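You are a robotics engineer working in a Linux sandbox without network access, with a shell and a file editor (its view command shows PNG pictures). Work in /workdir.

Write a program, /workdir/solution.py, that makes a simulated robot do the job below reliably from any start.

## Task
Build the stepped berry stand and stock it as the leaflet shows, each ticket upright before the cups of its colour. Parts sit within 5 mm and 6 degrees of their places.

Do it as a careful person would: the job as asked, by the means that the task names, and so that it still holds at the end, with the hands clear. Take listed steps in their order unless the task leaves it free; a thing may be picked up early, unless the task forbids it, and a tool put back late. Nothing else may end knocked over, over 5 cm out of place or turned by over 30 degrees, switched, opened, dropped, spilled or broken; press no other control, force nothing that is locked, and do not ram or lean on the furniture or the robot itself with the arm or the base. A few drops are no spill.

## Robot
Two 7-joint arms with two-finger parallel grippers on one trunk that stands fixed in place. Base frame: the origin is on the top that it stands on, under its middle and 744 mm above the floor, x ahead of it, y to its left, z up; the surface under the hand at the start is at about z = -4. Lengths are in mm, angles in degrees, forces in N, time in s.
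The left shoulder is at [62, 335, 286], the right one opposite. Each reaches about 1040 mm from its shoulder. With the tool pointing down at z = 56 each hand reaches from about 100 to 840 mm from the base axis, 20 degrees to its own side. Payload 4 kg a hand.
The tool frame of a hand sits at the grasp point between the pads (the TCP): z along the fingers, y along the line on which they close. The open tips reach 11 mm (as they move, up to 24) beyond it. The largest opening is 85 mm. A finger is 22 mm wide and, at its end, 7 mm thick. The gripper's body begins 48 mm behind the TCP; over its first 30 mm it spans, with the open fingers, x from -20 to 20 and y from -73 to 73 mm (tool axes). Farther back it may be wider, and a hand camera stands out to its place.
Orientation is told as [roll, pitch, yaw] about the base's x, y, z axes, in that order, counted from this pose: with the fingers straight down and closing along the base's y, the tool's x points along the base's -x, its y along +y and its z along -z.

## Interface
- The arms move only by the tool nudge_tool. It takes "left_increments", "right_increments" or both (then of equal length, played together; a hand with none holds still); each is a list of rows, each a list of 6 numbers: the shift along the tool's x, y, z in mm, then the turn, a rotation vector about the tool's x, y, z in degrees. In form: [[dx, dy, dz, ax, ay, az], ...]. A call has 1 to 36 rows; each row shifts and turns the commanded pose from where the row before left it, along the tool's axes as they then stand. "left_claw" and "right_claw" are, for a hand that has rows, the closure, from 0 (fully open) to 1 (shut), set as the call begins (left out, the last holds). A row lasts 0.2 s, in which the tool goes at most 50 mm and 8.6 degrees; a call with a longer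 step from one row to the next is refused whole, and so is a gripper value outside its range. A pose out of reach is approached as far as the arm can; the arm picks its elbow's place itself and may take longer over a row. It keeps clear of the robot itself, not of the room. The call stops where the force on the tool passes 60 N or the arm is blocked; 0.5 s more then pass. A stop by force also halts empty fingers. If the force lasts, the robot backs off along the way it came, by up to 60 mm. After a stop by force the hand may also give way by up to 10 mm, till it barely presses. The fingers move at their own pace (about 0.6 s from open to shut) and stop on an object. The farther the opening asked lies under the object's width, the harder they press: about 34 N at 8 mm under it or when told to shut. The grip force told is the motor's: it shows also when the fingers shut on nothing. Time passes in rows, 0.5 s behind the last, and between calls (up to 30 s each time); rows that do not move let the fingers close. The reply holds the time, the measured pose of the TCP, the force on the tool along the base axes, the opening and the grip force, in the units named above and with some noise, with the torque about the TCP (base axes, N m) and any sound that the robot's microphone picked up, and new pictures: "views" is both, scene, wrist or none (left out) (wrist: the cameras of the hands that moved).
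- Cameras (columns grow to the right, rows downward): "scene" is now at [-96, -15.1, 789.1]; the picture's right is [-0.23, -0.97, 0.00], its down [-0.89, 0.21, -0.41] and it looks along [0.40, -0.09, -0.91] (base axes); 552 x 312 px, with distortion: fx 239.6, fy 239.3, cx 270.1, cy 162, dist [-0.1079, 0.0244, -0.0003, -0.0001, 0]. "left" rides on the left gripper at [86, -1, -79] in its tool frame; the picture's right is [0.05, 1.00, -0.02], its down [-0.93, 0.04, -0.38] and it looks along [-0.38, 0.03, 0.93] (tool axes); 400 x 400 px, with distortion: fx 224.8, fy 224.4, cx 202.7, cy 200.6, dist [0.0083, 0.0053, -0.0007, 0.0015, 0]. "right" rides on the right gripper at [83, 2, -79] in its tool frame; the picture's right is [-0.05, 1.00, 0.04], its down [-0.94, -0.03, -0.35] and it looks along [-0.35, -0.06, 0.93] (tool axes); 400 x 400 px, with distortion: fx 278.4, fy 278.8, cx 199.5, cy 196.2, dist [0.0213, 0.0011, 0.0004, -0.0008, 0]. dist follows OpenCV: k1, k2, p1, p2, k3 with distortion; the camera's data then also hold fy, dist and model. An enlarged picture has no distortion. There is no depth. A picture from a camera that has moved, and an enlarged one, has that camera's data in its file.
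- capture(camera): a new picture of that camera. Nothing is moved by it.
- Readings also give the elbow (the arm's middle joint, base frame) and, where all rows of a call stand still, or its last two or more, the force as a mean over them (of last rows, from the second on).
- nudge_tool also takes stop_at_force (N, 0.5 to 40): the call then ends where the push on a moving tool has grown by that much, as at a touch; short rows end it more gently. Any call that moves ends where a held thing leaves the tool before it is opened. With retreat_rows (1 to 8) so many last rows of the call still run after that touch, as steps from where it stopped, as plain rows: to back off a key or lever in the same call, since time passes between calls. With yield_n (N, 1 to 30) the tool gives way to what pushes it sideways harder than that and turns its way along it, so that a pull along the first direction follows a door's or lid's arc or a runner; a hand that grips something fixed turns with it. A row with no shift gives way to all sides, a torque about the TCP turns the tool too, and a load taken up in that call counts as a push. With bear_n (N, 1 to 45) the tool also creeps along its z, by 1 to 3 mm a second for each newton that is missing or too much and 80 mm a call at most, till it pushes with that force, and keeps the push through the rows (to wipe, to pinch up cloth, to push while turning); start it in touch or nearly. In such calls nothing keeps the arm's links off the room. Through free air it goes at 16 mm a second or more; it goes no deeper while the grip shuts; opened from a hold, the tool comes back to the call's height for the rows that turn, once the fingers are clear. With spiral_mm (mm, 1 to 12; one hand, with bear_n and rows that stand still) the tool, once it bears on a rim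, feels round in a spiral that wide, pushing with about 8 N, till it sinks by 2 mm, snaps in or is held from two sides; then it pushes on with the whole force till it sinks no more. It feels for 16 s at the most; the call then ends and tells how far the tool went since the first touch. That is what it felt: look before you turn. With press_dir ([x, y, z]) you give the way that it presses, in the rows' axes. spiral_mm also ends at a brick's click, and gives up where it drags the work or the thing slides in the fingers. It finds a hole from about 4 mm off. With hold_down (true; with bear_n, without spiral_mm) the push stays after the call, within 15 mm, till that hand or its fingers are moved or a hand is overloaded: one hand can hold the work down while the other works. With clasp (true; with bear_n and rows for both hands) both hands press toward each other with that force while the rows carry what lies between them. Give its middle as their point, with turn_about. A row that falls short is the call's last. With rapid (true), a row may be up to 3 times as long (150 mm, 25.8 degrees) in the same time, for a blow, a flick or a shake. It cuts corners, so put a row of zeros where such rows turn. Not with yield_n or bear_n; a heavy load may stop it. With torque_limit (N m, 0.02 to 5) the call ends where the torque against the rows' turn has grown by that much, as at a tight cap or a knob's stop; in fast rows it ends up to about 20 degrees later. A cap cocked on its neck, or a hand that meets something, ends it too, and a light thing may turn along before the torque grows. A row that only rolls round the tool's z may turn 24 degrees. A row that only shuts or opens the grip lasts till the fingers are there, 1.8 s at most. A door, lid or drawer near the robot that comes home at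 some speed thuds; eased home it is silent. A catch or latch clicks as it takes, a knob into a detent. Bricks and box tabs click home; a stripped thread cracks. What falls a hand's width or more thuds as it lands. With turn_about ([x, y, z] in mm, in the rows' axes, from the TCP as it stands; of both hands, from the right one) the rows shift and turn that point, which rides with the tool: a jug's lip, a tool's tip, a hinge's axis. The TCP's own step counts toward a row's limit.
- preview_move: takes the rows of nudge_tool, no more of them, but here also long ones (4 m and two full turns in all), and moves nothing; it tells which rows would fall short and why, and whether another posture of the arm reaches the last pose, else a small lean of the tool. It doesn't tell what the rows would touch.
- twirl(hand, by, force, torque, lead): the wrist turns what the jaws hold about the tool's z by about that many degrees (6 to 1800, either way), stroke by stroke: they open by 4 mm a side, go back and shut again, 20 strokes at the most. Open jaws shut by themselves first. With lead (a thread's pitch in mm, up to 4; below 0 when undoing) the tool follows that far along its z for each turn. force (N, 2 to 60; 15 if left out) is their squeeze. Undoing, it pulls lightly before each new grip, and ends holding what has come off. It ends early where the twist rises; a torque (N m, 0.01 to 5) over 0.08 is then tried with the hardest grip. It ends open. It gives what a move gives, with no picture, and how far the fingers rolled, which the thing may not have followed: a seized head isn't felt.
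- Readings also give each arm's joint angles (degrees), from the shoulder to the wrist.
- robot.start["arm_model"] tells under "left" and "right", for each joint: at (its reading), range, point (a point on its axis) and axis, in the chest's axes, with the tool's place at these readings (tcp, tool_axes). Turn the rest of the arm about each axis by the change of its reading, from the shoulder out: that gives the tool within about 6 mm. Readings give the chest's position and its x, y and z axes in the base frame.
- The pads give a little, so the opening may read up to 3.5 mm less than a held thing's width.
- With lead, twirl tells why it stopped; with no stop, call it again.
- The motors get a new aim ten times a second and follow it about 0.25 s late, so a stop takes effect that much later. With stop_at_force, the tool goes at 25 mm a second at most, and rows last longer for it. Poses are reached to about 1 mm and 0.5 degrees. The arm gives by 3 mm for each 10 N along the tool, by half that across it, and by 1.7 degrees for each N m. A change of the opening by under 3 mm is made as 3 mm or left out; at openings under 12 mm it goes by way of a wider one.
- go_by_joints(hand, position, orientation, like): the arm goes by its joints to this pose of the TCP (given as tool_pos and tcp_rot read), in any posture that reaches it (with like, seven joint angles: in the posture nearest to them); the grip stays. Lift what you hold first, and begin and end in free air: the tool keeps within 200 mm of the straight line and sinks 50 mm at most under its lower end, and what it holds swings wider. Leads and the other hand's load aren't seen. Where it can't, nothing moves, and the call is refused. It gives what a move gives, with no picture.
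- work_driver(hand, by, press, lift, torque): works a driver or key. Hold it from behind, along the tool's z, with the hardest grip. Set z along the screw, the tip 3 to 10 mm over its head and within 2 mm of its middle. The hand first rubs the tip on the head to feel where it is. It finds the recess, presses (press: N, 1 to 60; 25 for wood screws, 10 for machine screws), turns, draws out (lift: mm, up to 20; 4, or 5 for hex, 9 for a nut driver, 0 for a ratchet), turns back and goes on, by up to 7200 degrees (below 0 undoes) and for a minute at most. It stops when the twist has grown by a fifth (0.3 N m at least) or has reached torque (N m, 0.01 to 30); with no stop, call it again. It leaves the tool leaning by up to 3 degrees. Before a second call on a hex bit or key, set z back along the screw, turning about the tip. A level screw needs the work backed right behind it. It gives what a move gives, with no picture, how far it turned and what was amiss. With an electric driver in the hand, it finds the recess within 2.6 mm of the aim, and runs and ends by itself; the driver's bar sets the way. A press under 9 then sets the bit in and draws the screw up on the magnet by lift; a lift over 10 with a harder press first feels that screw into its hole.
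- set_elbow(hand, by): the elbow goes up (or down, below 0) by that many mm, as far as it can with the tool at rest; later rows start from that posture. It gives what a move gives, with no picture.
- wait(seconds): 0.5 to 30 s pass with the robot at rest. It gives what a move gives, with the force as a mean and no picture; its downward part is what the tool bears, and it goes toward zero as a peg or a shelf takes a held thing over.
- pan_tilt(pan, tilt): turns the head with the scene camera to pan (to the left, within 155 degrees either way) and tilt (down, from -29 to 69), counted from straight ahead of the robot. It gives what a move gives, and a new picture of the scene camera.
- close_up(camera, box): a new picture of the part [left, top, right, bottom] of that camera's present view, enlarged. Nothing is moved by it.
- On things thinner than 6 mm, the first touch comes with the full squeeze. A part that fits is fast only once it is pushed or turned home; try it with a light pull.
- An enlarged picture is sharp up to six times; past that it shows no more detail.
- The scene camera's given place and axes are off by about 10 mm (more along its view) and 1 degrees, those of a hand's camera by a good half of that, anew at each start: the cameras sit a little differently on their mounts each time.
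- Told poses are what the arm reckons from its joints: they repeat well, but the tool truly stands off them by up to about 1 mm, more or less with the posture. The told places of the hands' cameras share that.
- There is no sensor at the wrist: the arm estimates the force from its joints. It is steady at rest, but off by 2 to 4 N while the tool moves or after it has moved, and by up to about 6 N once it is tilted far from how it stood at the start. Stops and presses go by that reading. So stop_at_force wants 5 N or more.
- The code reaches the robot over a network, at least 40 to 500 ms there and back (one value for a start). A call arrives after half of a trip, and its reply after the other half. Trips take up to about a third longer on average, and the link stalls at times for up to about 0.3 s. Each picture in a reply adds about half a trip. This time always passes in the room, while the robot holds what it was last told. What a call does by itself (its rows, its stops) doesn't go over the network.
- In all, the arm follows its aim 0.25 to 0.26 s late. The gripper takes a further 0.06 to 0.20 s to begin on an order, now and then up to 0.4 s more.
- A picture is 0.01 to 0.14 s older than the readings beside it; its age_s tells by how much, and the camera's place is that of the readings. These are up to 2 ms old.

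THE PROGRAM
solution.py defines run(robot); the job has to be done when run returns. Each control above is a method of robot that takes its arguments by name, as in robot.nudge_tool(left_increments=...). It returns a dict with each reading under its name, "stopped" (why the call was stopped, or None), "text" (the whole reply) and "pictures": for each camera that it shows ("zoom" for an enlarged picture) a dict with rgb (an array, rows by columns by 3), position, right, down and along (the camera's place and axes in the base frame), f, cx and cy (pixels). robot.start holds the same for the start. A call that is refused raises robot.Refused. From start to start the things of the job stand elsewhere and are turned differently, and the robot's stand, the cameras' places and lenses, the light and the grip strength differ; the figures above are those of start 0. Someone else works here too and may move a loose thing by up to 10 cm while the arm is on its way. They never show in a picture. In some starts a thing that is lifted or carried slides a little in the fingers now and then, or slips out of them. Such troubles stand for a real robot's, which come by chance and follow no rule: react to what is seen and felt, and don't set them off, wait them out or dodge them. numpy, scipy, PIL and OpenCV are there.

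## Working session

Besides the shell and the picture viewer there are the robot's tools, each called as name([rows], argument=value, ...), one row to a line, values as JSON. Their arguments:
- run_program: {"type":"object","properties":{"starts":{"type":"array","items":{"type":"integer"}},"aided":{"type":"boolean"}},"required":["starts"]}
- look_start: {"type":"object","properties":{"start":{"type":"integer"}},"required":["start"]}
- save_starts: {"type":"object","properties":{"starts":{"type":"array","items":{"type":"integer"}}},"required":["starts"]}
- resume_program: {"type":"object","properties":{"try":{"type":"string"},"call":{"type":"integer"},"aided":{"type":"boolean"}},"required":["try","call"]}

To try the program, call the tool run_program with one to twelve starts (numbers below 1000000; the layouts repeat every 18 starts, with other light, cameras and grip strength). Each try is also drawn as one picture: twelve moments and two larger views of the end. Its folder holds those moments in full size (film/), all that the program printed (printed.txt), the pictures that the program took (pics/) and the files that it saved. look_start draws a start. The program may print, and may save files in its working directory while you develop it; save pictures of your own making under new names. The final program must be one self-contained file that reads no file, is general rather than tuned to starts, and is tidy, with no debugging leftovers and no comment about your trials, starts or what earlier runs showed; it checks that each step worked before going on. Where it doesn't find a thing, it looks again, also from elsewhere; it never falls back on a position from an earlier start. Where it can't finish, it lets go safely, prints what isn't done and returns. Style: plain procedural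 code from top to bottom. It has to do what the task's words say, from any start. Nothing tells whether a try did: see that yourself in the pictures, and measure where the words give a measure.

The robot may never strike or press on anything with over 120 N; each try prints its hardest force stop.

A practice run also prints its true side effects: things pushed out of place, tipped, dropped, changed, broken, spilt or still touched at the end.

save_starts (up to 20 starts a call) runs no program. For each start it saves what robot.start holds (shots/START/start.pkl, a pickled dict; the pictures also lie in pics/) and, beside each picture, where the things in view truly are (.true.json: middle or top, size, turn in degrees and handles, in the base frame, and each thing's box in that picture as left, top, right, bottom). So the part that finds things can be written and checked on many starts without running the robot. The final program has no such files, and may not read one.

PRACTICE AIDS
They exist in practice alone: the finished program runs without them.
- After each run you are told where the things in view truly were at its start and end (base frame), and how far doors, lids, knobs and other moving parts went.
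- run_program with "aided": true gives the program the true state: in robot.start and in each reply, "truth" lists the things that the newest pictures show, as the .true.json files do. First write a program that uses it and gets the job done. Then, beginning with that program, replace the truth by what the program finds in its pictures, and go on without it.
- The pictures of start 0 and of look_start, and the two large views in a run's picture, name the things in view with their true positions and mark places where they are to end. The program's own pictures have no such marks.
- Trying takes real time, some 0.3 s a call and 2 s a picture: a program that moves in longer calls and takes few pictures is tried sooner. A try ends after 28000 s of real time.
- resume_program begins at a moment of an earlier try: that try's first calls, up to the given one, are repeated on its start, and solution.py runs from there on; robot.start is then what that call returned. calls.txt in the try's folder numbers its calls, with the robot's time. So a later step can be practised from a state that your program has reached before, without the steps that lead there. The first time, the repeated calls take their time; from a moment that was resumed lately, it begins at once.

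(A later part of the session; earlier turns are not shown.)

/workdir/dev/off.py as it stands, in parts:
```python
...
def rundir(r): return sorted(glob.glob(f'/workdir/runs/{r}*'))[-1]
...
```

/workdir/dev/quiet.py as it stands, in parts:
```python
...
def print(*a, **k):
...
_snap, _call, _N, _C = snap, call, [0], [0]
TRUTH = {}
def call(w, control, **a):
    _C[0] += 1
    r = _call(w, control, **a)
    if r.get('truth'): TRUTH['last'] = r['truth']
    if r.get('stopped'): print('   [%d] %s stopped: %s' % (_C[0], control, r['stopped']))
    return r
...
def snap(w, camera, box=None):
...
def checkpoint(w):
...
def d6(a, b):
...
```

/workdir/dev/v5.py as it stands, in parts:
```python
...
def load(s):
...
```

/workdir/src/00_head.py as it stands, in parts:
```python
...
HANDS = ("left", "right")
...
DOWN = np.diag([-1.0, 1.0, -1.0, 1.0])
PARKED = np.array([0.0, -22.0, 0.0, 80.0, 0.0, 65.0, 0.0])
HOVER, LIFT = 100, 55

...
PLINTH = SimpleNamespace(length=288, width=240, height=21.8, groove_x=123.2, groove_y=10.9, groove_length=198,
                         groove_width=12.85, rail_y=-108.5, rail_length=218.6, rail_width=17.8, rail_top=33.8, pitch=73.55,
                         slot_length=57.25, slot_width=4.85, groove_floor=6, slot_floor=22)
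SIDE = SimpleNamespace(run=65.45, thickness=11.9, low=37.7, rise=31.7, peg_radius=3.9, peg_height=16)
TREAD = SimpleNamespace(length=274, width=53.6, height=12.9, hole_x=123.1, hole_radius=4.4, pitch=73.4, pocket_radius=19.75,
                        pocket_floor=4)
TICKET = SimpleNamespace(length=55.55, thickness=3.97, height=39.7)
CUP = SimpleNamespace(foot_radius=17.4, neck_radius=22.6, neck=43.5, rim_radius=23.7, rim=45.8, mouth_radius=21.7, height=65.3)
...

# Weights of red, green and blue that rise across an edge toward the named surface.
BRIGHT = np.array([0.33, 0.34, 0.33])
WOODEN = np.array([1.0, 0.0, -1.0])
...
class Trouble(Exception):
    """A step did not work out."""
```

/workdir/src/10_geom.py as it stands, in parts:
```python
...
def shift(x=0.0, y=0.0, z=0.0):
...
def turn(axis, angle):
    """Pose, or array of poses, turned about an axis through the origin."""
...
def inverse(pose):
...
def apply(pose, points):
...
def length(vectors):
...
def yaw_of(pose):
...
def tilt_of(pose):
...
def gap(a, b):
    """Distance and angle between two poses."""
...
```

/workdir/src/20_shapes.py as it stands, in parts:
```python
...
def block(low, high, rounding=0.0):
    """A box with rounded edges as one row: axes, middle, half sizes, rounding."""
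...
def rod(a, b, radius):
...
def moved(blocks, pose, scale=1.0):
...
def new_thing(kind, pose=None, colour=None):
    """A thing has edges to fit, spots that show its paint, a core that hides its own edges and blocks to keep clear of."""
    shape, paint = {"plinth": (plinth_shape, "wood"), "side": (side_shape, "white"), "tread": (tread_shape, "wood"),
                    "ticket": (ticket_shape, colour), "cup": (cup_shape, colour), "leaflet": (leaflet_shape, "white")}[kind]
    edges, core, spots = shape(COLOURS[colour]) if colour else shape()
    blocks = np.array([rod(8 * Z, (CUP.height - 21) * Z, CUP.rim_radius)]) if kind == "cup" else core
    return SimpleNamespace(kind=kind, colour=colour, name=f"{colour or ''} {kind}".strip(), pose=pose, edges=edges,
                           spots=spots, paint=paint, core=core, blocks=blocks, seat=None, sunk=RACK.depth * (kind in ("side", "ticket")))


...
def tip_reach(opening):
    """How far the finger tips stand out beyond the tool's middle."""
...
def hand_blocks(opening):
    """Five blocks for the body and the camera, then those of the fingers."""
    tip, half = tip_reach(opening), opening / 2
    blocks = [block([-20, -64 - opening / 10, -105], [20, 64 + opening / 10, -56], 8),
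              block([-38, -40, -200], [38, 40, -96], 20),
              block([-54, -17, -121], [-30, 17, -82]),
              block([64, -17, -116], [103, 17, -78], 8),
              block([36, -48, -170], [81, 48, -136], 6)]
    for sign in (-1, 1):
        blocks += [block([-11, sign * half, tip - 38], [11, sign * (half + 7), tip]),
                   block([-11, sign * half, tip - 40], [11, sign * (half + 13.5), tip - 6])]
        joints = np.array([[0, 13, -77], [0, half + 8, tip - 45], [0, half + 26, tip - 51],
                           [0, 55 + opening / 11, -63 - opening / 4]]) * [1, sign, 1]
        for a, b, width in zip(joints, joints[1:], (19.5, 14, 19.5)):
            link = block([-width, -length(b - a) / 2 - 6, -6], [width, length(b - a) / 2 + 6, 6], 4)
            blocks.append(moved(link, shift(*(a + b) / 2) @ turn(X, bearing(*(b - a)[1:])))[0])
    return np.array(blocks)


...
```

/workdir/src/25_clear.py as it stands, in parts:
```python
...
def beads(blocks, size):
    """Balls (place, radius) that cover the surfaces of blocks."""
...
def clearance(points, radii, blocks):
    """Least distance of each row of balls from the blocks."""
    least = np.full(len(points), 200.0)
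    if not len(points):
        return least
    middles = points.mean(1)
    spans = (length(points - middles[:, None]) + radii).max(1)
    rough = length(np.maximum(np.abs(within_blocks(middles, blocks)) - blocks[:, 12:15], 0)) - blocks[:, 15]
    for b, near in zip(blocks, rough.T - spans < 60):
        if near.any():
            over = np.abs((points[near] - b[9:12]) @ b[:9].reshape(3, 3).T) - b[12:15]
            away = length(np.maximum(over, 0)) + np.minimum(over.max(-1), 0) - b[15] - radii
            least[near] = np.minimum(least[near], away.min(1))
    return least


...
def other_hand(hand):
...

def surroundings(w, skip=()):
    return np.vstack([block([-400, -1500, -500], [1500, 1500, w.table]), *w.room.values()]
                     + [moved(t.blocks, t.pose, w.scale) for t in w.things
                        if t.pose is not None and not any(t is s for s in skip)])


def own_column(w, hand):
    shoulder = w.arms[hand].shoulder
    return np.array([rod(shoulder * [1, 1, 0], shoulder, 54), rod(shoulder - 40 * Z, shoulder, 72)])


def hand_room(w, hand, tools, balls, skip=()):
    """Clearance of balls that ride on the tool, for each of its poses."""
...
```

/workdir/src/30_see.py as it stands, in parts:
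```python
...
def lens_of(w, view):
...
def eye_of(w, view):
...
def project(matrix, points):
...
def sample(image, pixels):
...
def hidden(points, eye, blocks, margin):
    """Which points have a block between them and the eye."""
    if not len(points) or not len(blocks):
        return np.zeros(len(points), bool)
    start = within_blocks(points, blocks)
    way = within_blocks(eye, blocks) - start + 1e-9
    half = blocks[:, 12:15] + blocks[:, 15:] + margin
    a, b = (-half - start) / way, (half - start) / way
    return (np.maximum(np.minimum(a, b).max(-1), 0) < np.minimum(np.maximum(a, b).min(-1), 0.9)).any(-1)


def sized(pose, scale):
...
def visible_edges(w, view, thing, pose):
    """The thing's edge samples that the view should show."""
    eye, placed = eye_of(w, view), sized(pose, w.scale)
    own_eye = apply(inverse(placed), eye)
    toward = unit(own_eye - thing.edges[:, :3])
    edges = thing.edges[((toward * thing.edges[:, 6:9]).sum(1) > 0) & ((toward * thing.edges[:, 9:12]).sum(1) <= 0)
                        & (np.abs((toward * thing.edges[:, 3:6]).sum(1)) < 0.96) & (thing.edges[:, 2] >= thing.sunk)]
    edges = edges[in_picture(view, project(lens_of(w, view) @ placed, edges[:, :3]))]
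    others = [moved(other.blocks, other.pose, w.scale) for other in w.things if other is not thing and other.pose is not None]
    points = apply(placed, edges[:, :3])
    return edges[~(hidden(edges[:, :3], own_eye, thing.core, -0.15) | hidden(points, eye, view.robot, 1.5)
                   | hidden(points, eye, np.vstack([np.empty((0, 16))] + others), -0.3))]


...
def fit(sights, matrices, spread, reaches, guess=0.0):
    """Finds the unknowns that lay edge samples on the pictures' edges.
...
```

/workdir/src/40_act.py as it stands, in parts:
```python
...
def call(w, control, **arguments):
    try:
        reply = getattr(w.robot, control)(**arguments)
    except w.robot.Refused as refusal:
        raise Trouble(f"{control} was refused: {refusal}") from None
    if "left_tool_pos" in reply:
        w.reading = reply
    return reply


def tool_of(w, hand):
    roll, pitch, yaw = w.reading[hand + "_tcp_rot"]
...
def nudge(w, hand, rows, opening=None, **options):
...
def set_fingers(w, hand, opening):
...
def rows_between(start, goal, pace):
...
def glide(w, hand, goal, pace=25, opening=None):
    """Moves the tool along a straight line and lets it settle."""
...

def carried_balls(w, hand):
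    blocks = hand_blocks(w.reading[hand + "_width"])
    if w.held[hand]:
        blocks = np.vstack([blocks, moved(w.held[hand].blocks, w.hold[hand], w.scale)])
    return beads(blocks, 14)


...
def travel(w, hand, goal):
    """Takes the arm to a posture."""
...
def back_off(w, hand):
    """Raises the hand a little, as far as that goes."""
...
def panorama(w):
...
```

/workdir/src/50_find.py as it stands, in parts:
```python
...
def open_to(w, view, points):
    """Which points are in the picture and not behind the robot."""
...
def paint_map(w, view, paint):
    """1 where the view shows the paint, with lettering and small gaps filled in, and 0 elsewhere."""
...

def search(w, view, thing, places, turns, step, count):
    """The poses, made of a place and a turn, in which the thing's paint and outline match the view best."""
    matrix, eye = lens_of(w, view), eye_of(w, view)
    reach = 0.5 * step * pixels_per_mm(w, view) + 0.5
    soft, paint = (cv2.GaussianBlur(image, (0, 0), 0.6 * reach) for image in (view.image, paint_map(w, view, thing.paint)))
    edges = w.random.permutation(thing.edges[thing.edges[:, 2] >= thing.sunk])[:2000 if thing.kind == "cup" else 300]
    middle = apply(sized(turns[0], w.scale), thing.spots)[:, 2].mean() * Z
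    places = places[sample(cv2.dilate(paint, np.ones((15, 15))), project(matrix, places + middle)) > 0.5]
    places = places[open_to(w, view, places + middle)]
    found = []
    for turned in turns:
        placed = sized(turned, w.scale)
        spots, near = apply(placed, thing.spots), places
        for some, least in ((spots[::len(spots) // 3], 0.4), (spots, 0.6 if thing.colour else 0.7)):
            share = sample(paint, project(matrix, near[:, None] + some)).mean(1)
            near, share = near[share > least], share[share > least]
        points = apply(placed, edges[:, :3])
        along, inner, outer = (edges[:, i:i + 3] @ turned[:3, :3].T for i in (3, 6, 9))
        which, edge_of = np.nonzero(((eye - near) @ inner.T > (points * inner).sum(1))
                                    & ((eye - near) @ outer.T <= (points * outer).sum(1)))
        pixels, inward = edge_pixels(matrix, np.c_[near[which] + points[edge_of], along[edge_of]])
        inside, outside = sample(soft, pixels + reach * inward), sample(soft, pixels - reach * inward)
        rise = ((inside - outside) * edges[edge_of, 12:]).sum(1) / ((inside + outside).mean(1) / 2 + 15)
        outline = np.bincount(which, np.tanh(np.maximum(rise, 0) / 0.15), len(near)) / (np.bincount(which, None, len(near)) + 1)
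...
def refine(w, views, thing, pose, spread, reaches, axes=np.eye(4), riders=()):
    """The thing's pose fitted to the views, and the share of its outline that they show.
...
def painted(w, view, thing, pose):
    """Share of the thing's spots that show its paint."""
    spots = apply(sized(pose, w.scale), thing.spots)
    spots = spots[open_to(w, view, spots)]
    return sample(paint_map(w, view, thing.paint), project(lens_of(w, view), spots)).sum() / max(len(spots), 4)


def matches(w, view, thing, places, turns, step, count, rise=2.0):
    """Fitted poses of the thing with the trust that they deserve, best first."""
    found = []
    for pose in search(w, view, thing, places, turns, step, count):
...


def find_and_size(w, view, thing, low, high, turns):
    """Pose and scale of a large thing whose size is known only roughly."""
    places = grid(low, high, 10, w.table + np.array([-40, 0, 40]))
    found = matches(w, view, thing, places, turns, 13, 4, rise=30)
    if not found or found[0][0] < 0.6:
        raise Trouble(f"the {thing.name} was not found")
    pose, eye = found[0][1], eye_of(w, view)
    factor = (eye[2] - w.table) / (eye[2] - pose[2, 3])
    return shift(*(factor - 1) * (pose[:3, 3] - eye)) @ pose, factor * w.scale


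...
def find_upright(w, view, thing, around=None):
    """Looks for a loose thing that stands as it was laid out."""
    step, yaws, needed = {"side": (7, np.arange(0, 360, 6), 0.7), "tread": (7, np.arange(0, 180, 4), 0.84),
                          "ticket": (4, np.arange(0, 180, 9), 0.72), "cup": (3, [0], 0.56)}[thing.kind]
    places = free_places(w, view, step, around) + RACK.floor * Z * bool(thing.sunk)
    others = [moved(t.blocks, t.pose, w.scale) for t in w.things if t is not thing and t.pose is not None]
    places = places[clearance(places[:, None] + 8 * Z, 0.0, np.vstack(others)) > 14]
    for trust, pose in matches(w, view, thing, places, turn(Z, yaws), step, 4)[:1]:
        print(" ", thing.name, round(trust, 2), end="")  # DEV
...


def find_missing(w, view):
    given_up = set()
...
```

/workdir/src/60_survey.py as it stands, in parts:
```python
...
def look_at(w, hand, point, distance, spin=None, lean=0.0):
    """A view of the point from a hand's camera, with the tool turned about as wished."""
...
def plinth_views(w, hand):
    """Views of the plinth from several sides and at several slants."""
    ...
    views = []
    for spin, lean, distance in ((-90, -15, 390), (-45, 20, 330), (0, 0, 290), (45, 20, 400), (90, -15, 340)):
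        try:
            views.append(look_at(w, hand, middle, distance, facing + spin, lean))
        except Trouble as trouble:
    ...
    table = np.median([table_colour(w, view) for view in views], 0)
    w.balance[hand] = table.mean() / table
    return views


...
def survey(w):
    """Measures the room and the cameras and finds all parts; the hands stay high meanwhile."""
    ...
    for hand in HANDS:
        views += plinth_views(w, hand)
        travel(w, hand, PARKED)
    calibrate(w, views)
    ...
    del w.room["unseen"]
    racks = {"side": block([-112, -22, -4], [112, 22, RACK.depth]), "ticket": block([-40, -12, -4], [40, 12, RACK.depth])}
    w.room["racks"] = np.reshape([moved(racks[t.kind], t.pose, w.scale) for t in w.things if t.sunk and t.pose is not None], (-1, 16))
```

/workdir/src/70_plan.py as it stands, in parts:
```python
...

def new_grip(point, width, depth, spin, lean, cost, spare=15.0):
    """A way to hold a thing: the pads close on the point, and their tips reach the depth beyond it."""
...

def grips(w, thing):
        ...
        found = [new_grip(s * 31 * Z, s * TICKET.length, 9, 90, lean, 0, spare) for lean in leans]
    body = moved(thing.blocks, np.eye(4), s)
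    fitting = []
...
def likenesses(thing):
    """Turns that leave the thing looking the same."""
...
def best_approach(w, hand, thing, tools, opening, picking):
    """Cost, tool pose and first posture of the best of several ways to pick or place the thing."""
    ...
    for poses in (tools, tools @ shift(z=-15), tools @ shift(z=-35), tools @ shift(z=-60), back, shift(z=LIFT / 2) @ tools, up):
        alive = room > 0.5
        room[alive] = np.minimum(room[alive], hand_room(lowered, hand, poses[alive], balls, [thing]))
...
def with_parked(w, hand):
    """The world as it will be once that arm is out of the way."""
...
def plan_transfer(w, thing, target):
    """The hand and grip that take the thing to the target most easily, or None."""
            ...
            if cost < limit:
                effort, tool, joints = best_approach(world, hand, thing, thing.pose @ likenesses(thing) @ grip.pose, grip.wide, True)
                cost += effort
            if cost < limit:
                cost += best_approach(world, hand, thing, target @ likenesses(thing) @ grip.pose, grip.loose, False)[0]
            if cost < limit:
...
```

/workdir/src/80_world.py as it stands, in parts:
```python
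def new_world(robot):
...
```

View /workdir/pics/a.png

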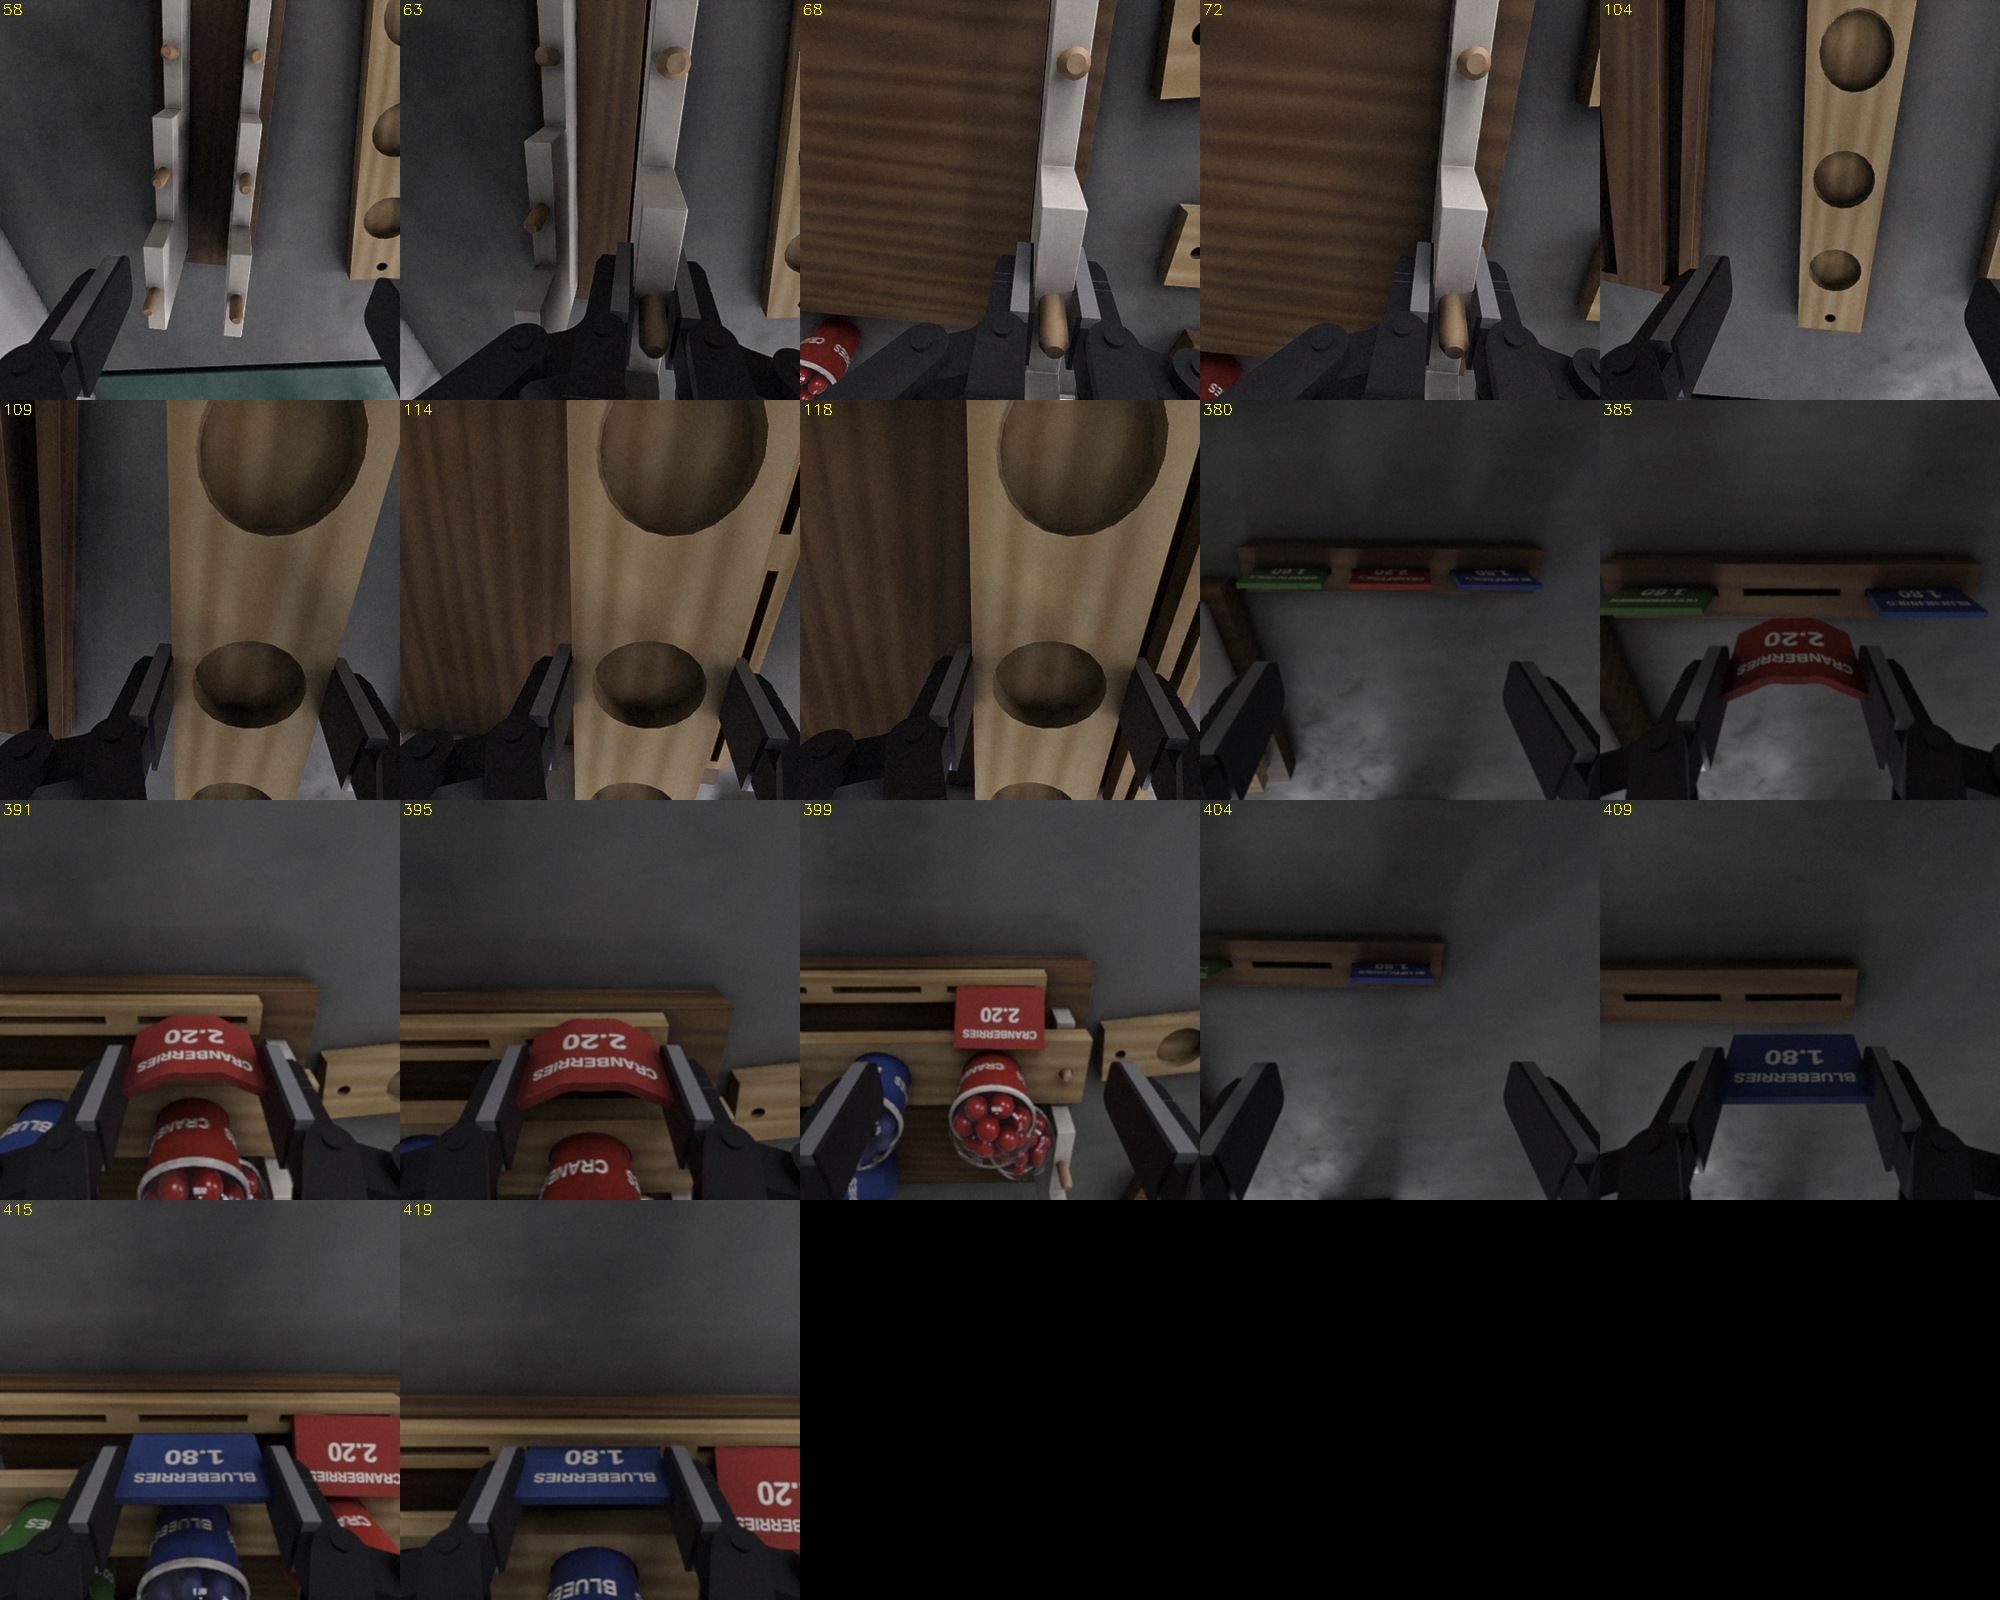

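```bash
cd /workdir
python3 - <<'E'
p='/workdir/src/00_head.py';s=open(p).read()
s=s.replace('groove_floor=6','groove_floor=4')
open(p,'w').write(s)
p='/workdir/src/20_shapes.py';s=open(p).read()
s=s.replace('rod(8 * Z, (CUP.height - 21) * Z, CUP.rim_radius)','rod(8 * Z, (CUP.rim + 1) * Z, CUP.rim_radius)')
s=s.replace('''        joints = np.array([[0, 13, -77], [0, half + 8, tip - 45], [0, half + 26, tip - 51],
                           [0, 55 + opening / 11, -63 - opening / 4]]) * [1, sign, 1]
        for a, b, width in zip(joints, joints[1:], (19.5, 14, 19.5)):
''','''        root, knuckle, back, heel, crank = [1, sign, 1] * np.array([
            [0, 13, -77], [0, half + 8, tip - 45], [0, half + 9, tip - 14], [0, half + 26, tip - 51],
            [0, 55 + opening / 11, -63 - opening / 4]])
        for a, b, width in ((root, knuckle, 19.5), (knuckle, heel, 14), (back, heel, 14), (heel, crank, 16)):
''')
open(p,'w').write(s)

p='/workdir/src/70_plan.py';s=open(p).read()
a=s.index('def new_grip');b=s.index('    body = moved')
s=s[:a]+'''def new_grip(point, width, depth, spin, lean, cost):
    """A way to hold a thing: the pads close on the point, and their tips reach the depth beyond it."""
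    pose = shift(*point) @ turn(Z, spin) @ turn(Y, lean) @ DOWN @ shift(z=depth - tip_reach(width))
    return SimpleNamespace(pose=pose, width=width, cost=cost + (lean / 16) ** 2)


def grips(w, thing):
    """The ways to hold the thing, cheapest first."""
    s, leans = w.scale, np.array([0, 12, -12, 24, -24, 36, -36, 48, -48])
    if thing.kind == "cup":
        found = [new_grip(s * (CUP.rim - 1) * Z, 2 * s * CUP.rim_radius, 13, 0, lean, 0) for lean in leans]
    elif thing.kind == "side":
        found = [new_grip(s * np.array([6, 0, z]), s * SIDE.thickness, 14, spin, lean, (z - 50) / 20 + spin / 60)
                 for z in (50, 56) for spin in (0, 180) for lean in leans[:5]]
    elif thing.kind == "tread":
        found = [new_grip([x, 0, 2.5 + 11 * abs(np.sin(np.radians(lean)))], s * TREAD.width, 0, 0, lean, abs(x) / 10 + abs(lean) / 12)
                 for x in (0, 25, -25) for lean in leans[:7]]
    else:
        # A ticket is held by its faces, near the end that is farther from the camera, so that the knuckles pass between the cups.
        found = [new_grip([x * s, 0, s * TICKET.height - 5], s * TICKET.thickness, 7, 0, lean, abs(x - 17) / 10)
                 for x in (17, 22, 8, -17) for lean in leans[:7]]
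'''+s[b:]
s=s.replace('grip.wide','grip.width + SPARE').replace('''target @ likenesses(thing) @ grip.pose, grip.loose''','''target @ likenesses(thing) @ grip.pose, grip.width + SLACK''')
s=s.replace('room > 0.5','room > 1')
open(p,'w').write(s)
p='/workdir/src/00_head.py';s=open(p).read()
s=s.replace('HOVER, LIFT = 100, 55','''HOVER, LIFT = 100, 55  # how far off the tool waits before a grip, and how high it lifts
SPARE, SLACK = 15, 7  # how much wider than a thing the fingers open to take it and to leave it''')
s=s.replace('\n# Weights of red','''# How far under a part's width the fingers close, how deep its seat is, and how far above the seat's floor it is let go.
SQUEEZE = {"side": 8, "tread": 8, "cup": 4.8, "ticket": 4}
ENTRY = {"side": 18, "tread": 16, "cup": 9, "ticket": 12}
LET_GO = {"side": 0, "tread": 0, "cup": 0, "ticket": 4}

# Weights of red''')
open(p,'w').write(s)

p='/workdir/src/60_survey.py';s=open(p).read()
s=s.replace('''    for spin, lean, distance in ((-90, -15, 390), (-45, 20, 330), (0, 0, 290), (45, 20, 400), (90, -15, 340)):
        try:
            views.append(look_at(w, hand, middle, distance, facing + spin, lean))''','''    for spin, lean, distance, aside in ((-90, -15, 390, 0), (-45, 20, 330, 0), (0, 0, 460, 110), (0, 0, 290, 0), (0, 0, 400, -110),
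                                        (45, 20, 400, 0), (90, -15, 340, 0)):
        try:
            views.append(look_at(w, hand, middle + apply(turn(Z, facing), aside * Y), distance, facing + spin, lean))''')
a=s.index('    racks = {')
s=s[:a]+'\n\n'
s=s.replace('''        views += plinth_views(w, hand)
''','''        set_fingers(w, hand, 85)
        views += plinth_views(w, hand)
''').replace('w.balance[hand] = table.mean() / table','w.balance[hand] = w.balance[hand] * table.mean() / table')
open(p,'w').write(s)

p='/workdir/src/50_find.py';s=open(p).read()
a=s.index('def matches');b=s.index('def find_and_size')
s=s[:a]+'''def best_match(w, view, thing, starts, spread, axes=np.eye(4)):
    """The best of the fits from several starting poses, and the trust that it deserves."""
    best = None, 0.0
    for start in starts:
        reach = int(np.clip(max(spread[:2]) * view.focal / length(eye_of(w, view) - start[:3, 3]), 4, 12))
        pose, support = refine(w, [view], thing, start, spread, [reach, reach, 3, 2, 2], axes)
        trust = support * min(1.0, painted(w, view, thing, pose) / 0.65)
        if trust > best[1] + 0.01:
            best = pose, trust
    return best


def locate(w, view, thing, spread, axes=np.eye(4)):
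    """Pose and trust of a thing that stands within a few spreads of where it is expected."""
    middle = shift(*apply(sized(thing.pose, w.scale), thing.spots.mean(0)) - axes[:3, 3]) @ axes
    axis = np.argmax(spread[3:])
    turns = middle @ turn(np.eye(3)[axis], np.arange(-3, 4) * spread[3 + axis]) @ inverse(middle) @ thing.pose
    steps = [np.arange(-round(1.5 * reach), round(1.5 * reach) + 1) * 2.5 * (reach > 1) for reach in spread[:3]]
    places = np.unique(np.stack(np.meshgrid(*steps), -1).reshape(-1, 3), axis=0) @ axes[:3, :3].T
    return best_match(w, view, thing, [thing.pose] + search(w, view, thing, places, turns, 2.5, 3, 0.0), spread, axes)


'''+s[b:]
s=s.replace('def search(w, view, thing, places, turns, step, count):','def search(w, view, thing, places, turns, step, count, least):')
s=s.replace('''    middle = apply(sized(turns[0], w.scale), thing.spots)[:, 2].mean() * Z
    places = places[sample(cv2.dilate(paint, np.ones((15, 15))), project(matrix, places + middle)) > 0.5]
    places = places[open_to(w, view, places + middle)]
''','''    if least:
        middle = apply(sized(turns[0], w.scale), thing.spots)[:, 2].mean() * Z
        places = places[sample(cv2.dilate(paint, np.ones((15, 15))), project(matrix, places + middle)) > 0.5]
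        places = places[open_to(w, view, places + middle)]
    else:
        edges = visible_edges(w, view, thing, thing.pose)
''')
s=s.replace('''        for some, least in ((spots[::len(spots) // 3], 0.4), (spots, 0.6 if thing.colour else 0.7)):
            share = sample(paint, project(matrix, near[:, None] + some)).mean(1)
            near, share = near[share > least], share[share > least]''','''        for some, needed in ((spots[::len(spots) // 3], 0.6 * least), (spots, least)):
            share = sample(paint, project(matrix, near[:, None] + some)).mean(1) * bool(least)
            near, share = near[share >= needed], share[share >= needed]''')
s=s.replace('''    found = matches(w, view, thing, places, turns, 13, 4, rise=30)
    if not found or found[0][0] < 0.6:
        raise Trouble(f"the {thing.name} was not found")
    pose, eye = found[0][1], eye_of(w, view)
''','''    pose, trust = best_match(w, view, thing, search(w, view, thing, places, turns, 13, 4, 0.7), [13, 13, 30, 0.2, 0.2, 5])
    if trust < 0.6:
        raise Trouble(f"the {thing.name} was not found")
    eye = eye_of(w, view)
''')
a=s.index('    for trust, pose in matches(w, view, thing, places, turn(Z, yaws)');b=s.index('def find_missing')
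s=s[:a]+'''    starts = search(w, view, thing, places, turn(Z, yaws), step, 4, 0.6 if thing.colour else 0.7)
    pose, trust = best_match(w, view, thing, starts, [step, step, 0.5, 0.1, 0.1, 5])
    print(" ", thing.name, round(trust, 2), end="")  # DEV
    if trust > needed:
        thing.pose = pose
        if thing.sunk:
            rack = block([-112, -22, -4], [112, 22, 16]) if thing.kind == "side" else block([-40, -12, -4], [40, 12, 14])
            w.room[id(thing)], thing.home = moved(rack, pose, w.scale), pose
    return trust > needed


'''+s[b:]
s=s.replace('''    return sample(paint_map(w, view, thing.paint), project(lens_of(w, view), spots)).sum() / max(len(spots), 4)''','''    return (sample(paint_map(w, view, thing.paint), project(lens_of(w, view), spots)).sum() + 0.7) / (len(spots) + 1)''')
s=s.replace('''{"side": (7, np.arange(0, 360, 6), 0.7),''','''{"plinth": (10, np.arange(0, 360, 4), 0.7), "side": (7, np.arange(0, 360, 6), 0.7),''')
s=s.replace('''    others = [moved(t.blocks, t.pose, w.scale) for t in w.things if t is not thing and t.pose is not None]
    places = places[clearance(places[:, None] + 8 * Z, 0.0, np.vstack(others)) > 14]
''','''    places = places[clearance(places[:, None] + 8 * Z, 0.0, part_blocks(w, [thing])) > 14]
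''')
open(p,'w').write(s)

p='/workdir/src/25_clear.py';s=open(p).read()
a=s.index('def surroundings');b=s.index('def own_column')
s=s[:a]+'''def part_blocks(w, skip):
    return np.vstack([np.empty((0, 16))] + [moved(t.blocks, t.pose, w.scale) for t in w.things
                                            if t.pose is not None and not any(t is other for other in skip)])


def surroundings(w, skip=()):
    return np.vstack([block([-400, -1500, -500], [1500, 1500, w.table]), *w.room.values(), part_blocks(w, skip)])


'''+s[b:]
s=s.replace('if not len(points):','if not len(points) or not len(blocks):')
open(p,'w').write(s)
p='/workdir/src/30_see.py';s=open(p).read()
s=s.replace('''    others = [moved(other.blocks, other.pose, w.scale) for other in w.things if other is not thing and other.pose is not None]
''','').replace('np.vstack([np.empty((0, 16))] + others)','part_blocks(w, [thing])')
open(p,'w').write(s)

p='/workdir/src/40_act.py';s=open(p).read()
s=s.replace('''        w.reading = reply
''','''        w.reading = reply
        for hand, thing in w.held.items():
            if thing:
                thing.pose = tool_of(w, hand) @ w.hold[hand]
''')
s=s.replace('''def carried_balls''','''def feel(w, hand, goal, pace):
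    """Moves the tool along a straight line until it touches something; tells whether it did."""
    rows = np.vstack([rows_between(tool_of(w, hand), goal, pace), np.zeros((1, 6))])
    return bool(nudge(w, hand, rows, stop_at_force=8)["stopped"])


def carried_balls''')
open(p,'w').write(s)
E
cat > src/75_move_parts.py <<'E'
# ---------------------------------------------------------------- picking and placing

def seated(w):
    return [thing for thing in w.things if thing.seat is not None]


def set_stand(w, pose):
    w.plinth.pose = pose
    for thing in seated(w):
        thing.pose = pose @ thing.seat


def check_stand(w, view):
    """Updates the place of the plinth and of all that sits on it."""
    pose, support = refine(w, [view], w.plinth, w.plinth.pose, [3, 3, 0.5, 0.01, 0.01, 1], [12, 8, 5, 3, 2, 2], riders=seated(w))
    print("  stand", d6(w.plinth.pose, pose)[[0, 1, 2, 5]], round(support, 2))  # DEV
    if support < 0.5:
        w.stand_lost = True
        raise Trouble("the stand is not where it was")
    set_stand(w, shift(*pose[:2, 3], w.table) @ turn(Z, yaw_of(pose)))


def check_loose(w, view, thing):
    """Updates the place of a thing that is about to be taken."""
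    before = thing.pose
    pose, trust = locate(w, view, thing, [3, 3, 0.5, 0.1, 0.1, 0.01 if thing.kind == "cup" and tilt_of(before) < 10 else 2])
    print("  loose", pose is not None and d6(before, pose)[[0, 1, 2, 5]], round(trust, 2))  # DEV
    if trust > TRUST[thing.kind]:
        thing.pose = pose
    elif not find_upright(w, view, thing, (before[:3, 3], 130)):
        thing.pose = None
    if thing.pose is None or gap(before, thing.pose)[0] > 6:
        raise Trouble(f"the {thing.name} is not where it was")


def check_neighbours(w, view, thing):
    """Updates the places of the loose things round about, as far as the view shows them well."""
    for other in w.things[1:]:
        if other is thing or other.pose is None or other.seat is not None:
            continue
        spots = apply(sized(other.pose, w.scale), other.spots)
        shown = open_to(w, view, spots) & ~hidden(spots, eye_of(w, view), part_blocks(w, [other]), 0)
        if shown.mean() > 0.8 and length(spots - thing.pose[:3, 3]).min() < 180:
            pose, trust = best_match(w, view, other, [other.pose], [4, 4, 0.1, 0.1, 0.1, 2])
            if trust > TRUST[other.kind]:
                other.pose = pose
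            elif find_upright(w, view, other, (other.pose[:3, 3], 130)):
                raise Trouble(f"the {other.name} has been moved")


def check_hold(w, hand, view):
    """Updates how the thing sits in the fingers."""
    thing, tool = w.held[hand], tool_of(w, hand)
    pose, trust = locate(w, view, thing, [3, 0.8, 3, 0.4, 4, 0.4], tool)
    print("  held", pose is not None and d6(tool, pose @ inverse(w.hold[hand])), round(trust, 2), w.reading[hand + "_width"], w.reading[hand + "_grip_force"])  # DEV
    if not gripping(w, hand):
        raise Trouble(f"the {thing.name} slipped out")
    if trust > 0.45:
        thing.pose, w.hold[hand] = pose, inverse(tool) @ pose


def gripping(w, hand):
    thing = w.held[hand]
    return w.reading[hand + "_width"] > w.width[hand] - SQUEEZE[thing.kind] + 1 and w.reading[hand + "_grip_force"] > 2.5


def let_go(w, hand):
    """Opens the fingers a little, draws them back and opens them fully."""
    set_fingers(w, hand, w.width[hand] + SLACK)
    w.held[hand] = None
    glide(w, hand, tool_of(w, hand) @ shift(z=-60), 12)
    set_fingers(w, hand, 85)


def pick(w, thing, plan):
    hand, width = plan.hand, plan.grip.width
    grip = inverse(thing.pose) @ plan.tool
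    travel(w, other_hand(hand), PARKED)
    travel(w, hand, plan.joints)
    view = snap(w, hand)
    check_loose(w, view, thing)
    check_neighbours(w, view, thing)
    try:
        glide(w, hand, thing.pose @ grip @ shift(z=-55), 10, width + SPARE)
        for short in (24, 0):
            check_loose(w, snap(w, hand), thing)
            if feel(w, hand, thing.pose @ grip @ shift(z=-short), 5):
                raise Trouble(f"the fingers met something beside the {thing.name}")
        check_loose(w, snap(w, hand), thing)
        w.width[hand] = width
        found = set_fingers(w, hand, width - SQUEEZE[thing.kind])
        w.held[hand], w.hold[hand] = thing, inverse(tool_of(w, hand)) @ thing.pose
        print("  grip", round(found - width, 1), w.reading[hand + "_grip_force"])  # DEV
        if found > width + 2.5 or not gripping(w, hand):
            let_go(w, hand)
            raise Trouble(f"the fingers did not get hold of the {thing.name}")
    except Trouble:
        glide(w, hand, plan.tool @ shift(z=-HOVER), 12)
        raise
    thing.sunk = 0
    glide(w, hand, shift(z=LIFT) @ tool_of(w, hand), 8)
    check_hold(w, hand, snap(w, hand))


def carry_over(w, hand, target):
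    """Takes the held thing above the target; returns the target turned the way in which the thing arrives."""
    thing = w.held[hand]
    tools = shift(z=LET_GO[thing.kind]) @ target @ likenesses(thing) @ inverse(w.hold[hand])
    cost, tool, joints = best_approach(w, hand, thing, tools, w.width[hand] + SLACK, False)
    if not np.isfinite(cost):
        raise Trouble(f"the {thing.name} cannot be set down as it is held")
    travel(w, hand, joints)
    return shift(z=-LET_GO[thing.kind]) @ tool @ w.hold[hand]


def misfit(thing, pose, target):
    """Distance and angle from the target; a cup may be turned about its axis."""
    distance, angle = gap(pose, target)
    return distance, tilt_of(inverse(target) @ pose) if thing.kind == "cup" else angle


def insert(w, hand, seat):
    """Sets the held thing into its seat on the stand."""
    thing = w.held[hand]
    seat = inverse(w.plinth.pose) @ carry_over(w, hand, w.plinth.pose @ seat)
    entry = ENTRY[thing.kind] * w.scale

    def tool_for(x, y, z):
        return w.plinth.pose @ seat @ shift(x, y, z) @ inverse(w.hold[hand])

    def look():
        view = snap(w, hand)
        check_hold(w, hand, view)
        check_stand(w, view)

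    look()
    for x, y in ((0, 0), (0, 0), (0, 0.8), (0, -0.8), (1.3, 0), (-1.3, 0), (1.1, 1.1), (-1.1, -1.1), (1.1, -1.1), (-1.1, 1.1)):
        glide(w, hand, tool_for(x, y, entry + 10), 8)
        look()
        for height in (6, 3):
            glide(w, hand, tool_for(x, y, entry + height), 4)
        feel(w, hand, tool_for(x, y, LET_GO[thing.kind] - 1), 2.5)
        check_hold(w, hand, snap(w, hand))
        distance, angle = misfit(thing, thing.pose, w.plinth.pose @ seat @ shift(z=LET_GO[thing.kind]))
        print("  in", d6(w.plinth.pose @ seat, thing.pose))  # DEV
        if distance < 3.5 and angle < (4 if thing.colour else 2):
            let_go(w, hand)
            thing.seat, thing.pose = seat, w.plinth.pose @ seat
            return
        glide(w, hand, shift(z=8) @ tool_of(w, hand), 4)
    raise Trouble(f"the {thing.name} did not go into its seat")


def check_seat(w, views, thing):
    """Makes sure that a part sits where it belongs."""
    pose, support = refine(w, views, thing, thing.pose, [2, 2, 2, 2, 2, 2], [8, 5, 3, 2, 2])
    distance, angle = misfit(thing, pose, thing.pose)
    print("  seat", thing.name, d6(thing.pose, pose), round(support, 2))  # DEV
    if support < 0.5 or distance > 4 or angle > 5:
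        thing.seat, thing.pose = None, pose if support > 0.6 else None
        raise Trouble(f"the {thing.name} is not in its seat")


E
cat >> src/80_world.py <<'E'
def leaflet_steps(w):
    """Names of the parts and their seats on the plinth, in the leaflet's order."""
    p = PLINTH
    rows = [(p.groove_y + (i - 1) * SIDE.run, p.groove_floor + SIDE.low + i * SIDE.rise) for i in range(3)]
    steps = [("side", (i * p.groove_x, p.groove_y, p.groove_floor), 90) for i in (-1, 1)]
    steps += [("tread", (0, y, z), 0) for y, z in rows]
    steps += [(f"{colour} cup", (i * TREAD.pitch, y, z + TREAD.pocket_floor), 0)
              for i, colour in enumerate(w.columns, -1) for y, z in rows]
    steps += [(f"{colour} ticket", (i * p.pitch, p.rail_y, p.slot_floor), 0) for i, colour in enumerate(w.columns, -1)]
    return [(name, shift(*w.scale * np.array(place)) @ turn(Z, yaw)) for name, place, yaw in steps]


def open_steps(w):
    return [(name, seat) for name, seat in leaflet_steps(w) if not any(gap(seat, thing.seat)[0] < 1 for thing in seated(w))]


def do_step(w, name, seat):
    holding = [hand for hand in HANDS if w.held[hand]]
    if not holding:
        loose = [thing for thing in w.things if thing.name == name and thing.seat is None and thing.pose is not None]
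        target = w.plinth.pose @ seat @ shift(z=LET_GO[name.split()[-1]])
        plans = [(plan, thing) for thing in loose if (plan := plan_transfer(w, thing, target))]
        if not plans:
            raise Trouble(f"no {name} can be taken to its seat")
        plan, thing = min(plans, key=lambda pair: pair[0].cost)
        print(name, plan.hand, "cost", round(plan.cost, 1), "lean", round(180 - tilt_of(plan.tool)), thing.pose[:3, 3])  # DEV
        pick(w, thing, plan)
        holding = [plan.hand]
    thing = w.held[holding[0]]
    insert(w, holding[0], seat)
    view = snap(w, holding[0])
    check_stand(w, view)
    check_seat(w, [view], thing)


def recover(w):
    """Gets the hands clear and finds again whatever has gone astray."""
    for hand in HANDS:
        if w.held[hand] and not gripping(w, hand):
            w.held[hand].pose, w.held[hand] = None, None
            snap(w, hand); print("LOST", [t for t in TRUTH.get("last", []) if t["tilt"]])  # DEV
        back_off(w, hand)
        if not w.held[hand]:
            set_fingers(w, hand, 85)
    if w.stand_lost or any(thing.pose is None for thing in w.things):
        for hand in HANDS:
            travel(w, hand, PARKED)
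        view = panorama(w)
        if w.stand_lost and find_upright(w, view, w.plinth, (w.plinth.pose[:3, 3], 130)):
            set_stand(w, w.plinth.pose)
        w.stand_lost = False
        print("missing", find_missing(w, view))


def run(robot):
    w = new_world(robot)
    w.stand_lost = False
    survey(w)
    failures = 0
    while open_steps(w) and failures < 3:
        checkpoint(w)  # DEV
        try:
            if failures:
                recover(w)
            do_step(w, *open_steps(w)[0])
            failures = 0
        except Trouble as trouble:
            print(f"TROUBLE: {trouble}.")
            failures += 1
    print("open", [name for name, _ in open_steps(w)])
    for hand in HANDS:
        travel(w, hand, PARKED)
    panorama(w)
E
python3 - <<'E'
p='/workdir/dev/quiet.py';s=open(p).read()
s=s.replace("r['stopped']))","r['stopped'][:90]))\n    if control != 'close_up' and ('sound' in r['text'] or 'hear' in r['text']): print('   [%d] SOUND' % _C[0], [l for l in r['text'].split('\\n') if 'sound' in l or 'hear' in l])")
open(p,'w').write(s)
E
dev/build.sh dev/quiet.py; cat > dev/p1.py <<'E'
import sys;sys.path.insert(0,'/workdir/dev')
from off import *
from builtins import print
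w=SimpleNamespace(**pickle.load(open(rundir('010')+'/w0052.pkl','rb')))
for t in w.things: t.blocks=new_thing(t.kind,None,t.colour).blocks
for name,seat in leaflet_steps(w):
    th=[t for t in w.things if t.name==name and t.seat is None and t.pose is not None][0]
    tg=w.plinth.pose@seat@shift(z=LET_GO[th.kind]);t=time.time();p=plan_transfer(w,th,tg)
    W=with_parked(w,other_hand(p.hand));c,tool,j=best_approach(W,p.hand,th,tg@likenesses(th)@p.grip.pose,p.grip.width+SLACK,False)
    print(name,round(time.time()-t,1),p.hand,round(p.cost,1),round(180-tilt_of(p.tool)),p.grip.pose[:3,3],'room',hand_room(W,p.hand,tool[None],beads(hand_blocks(p.grip.width+SLACK),6),[th]))
    th.seat=seat;th.pose=w.plinth.pose@seat
E
python3 dev/p1.py
```

```text
side 0.6 left 3.4 0 [ 6.09  0.   66.81] room [24.86]
side 0.3 left 1.1 0 [ 6.09  0.   60.72] room [18.78]
tread 0.2 right 0.3 0 [ 0.    0.   22.42] room [15.85]
tread 0.2 right 0.1 0 [ 0.    0.   22.42] room [23.58]
tread 0.5 right 4.2 12 [29.14  0.   24.27] room [24.19]
red cup 0.9 right 0.6 12 [-1.68  0.   53.34] room [13.52]
red cup 0.4 right 0.0 0 [ 0.    0.   53.52] room [14.28]
red cup 0.4 right 0.0 0 [ 0.    0.   53.52] room [18.41]
blue cup 0.5 right 0.4 0 [ 0.    0.   53.52] room [8.81]
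blue cup 1.1 right 1.5 12 [-1.68  0.   53.34] room [8.58]
blue cup 1.2 right 6.6 36 [-4.74  0.   51.98] room [12.76]
green cup 1.7 right 0.9 0 [ 0.    0.   53.52] room [8.81]
green cup 1.3 left 0.9 0 [ 0.    0.   53.52] room [8.81]
green cup 0.9 left 3.1 24 [-3.28  0.   52.82] room [13.56]
red ticket 1.8 right 4.3 24 [29.18  0.   50.68] room [9.96]
blue ticket 1.5 right 4.6 12 [25.82  0.   51.77] room [4.17]
green ticket 1.9 right 4.7 12 [25.82  0.   51.77] room [4.07]
```

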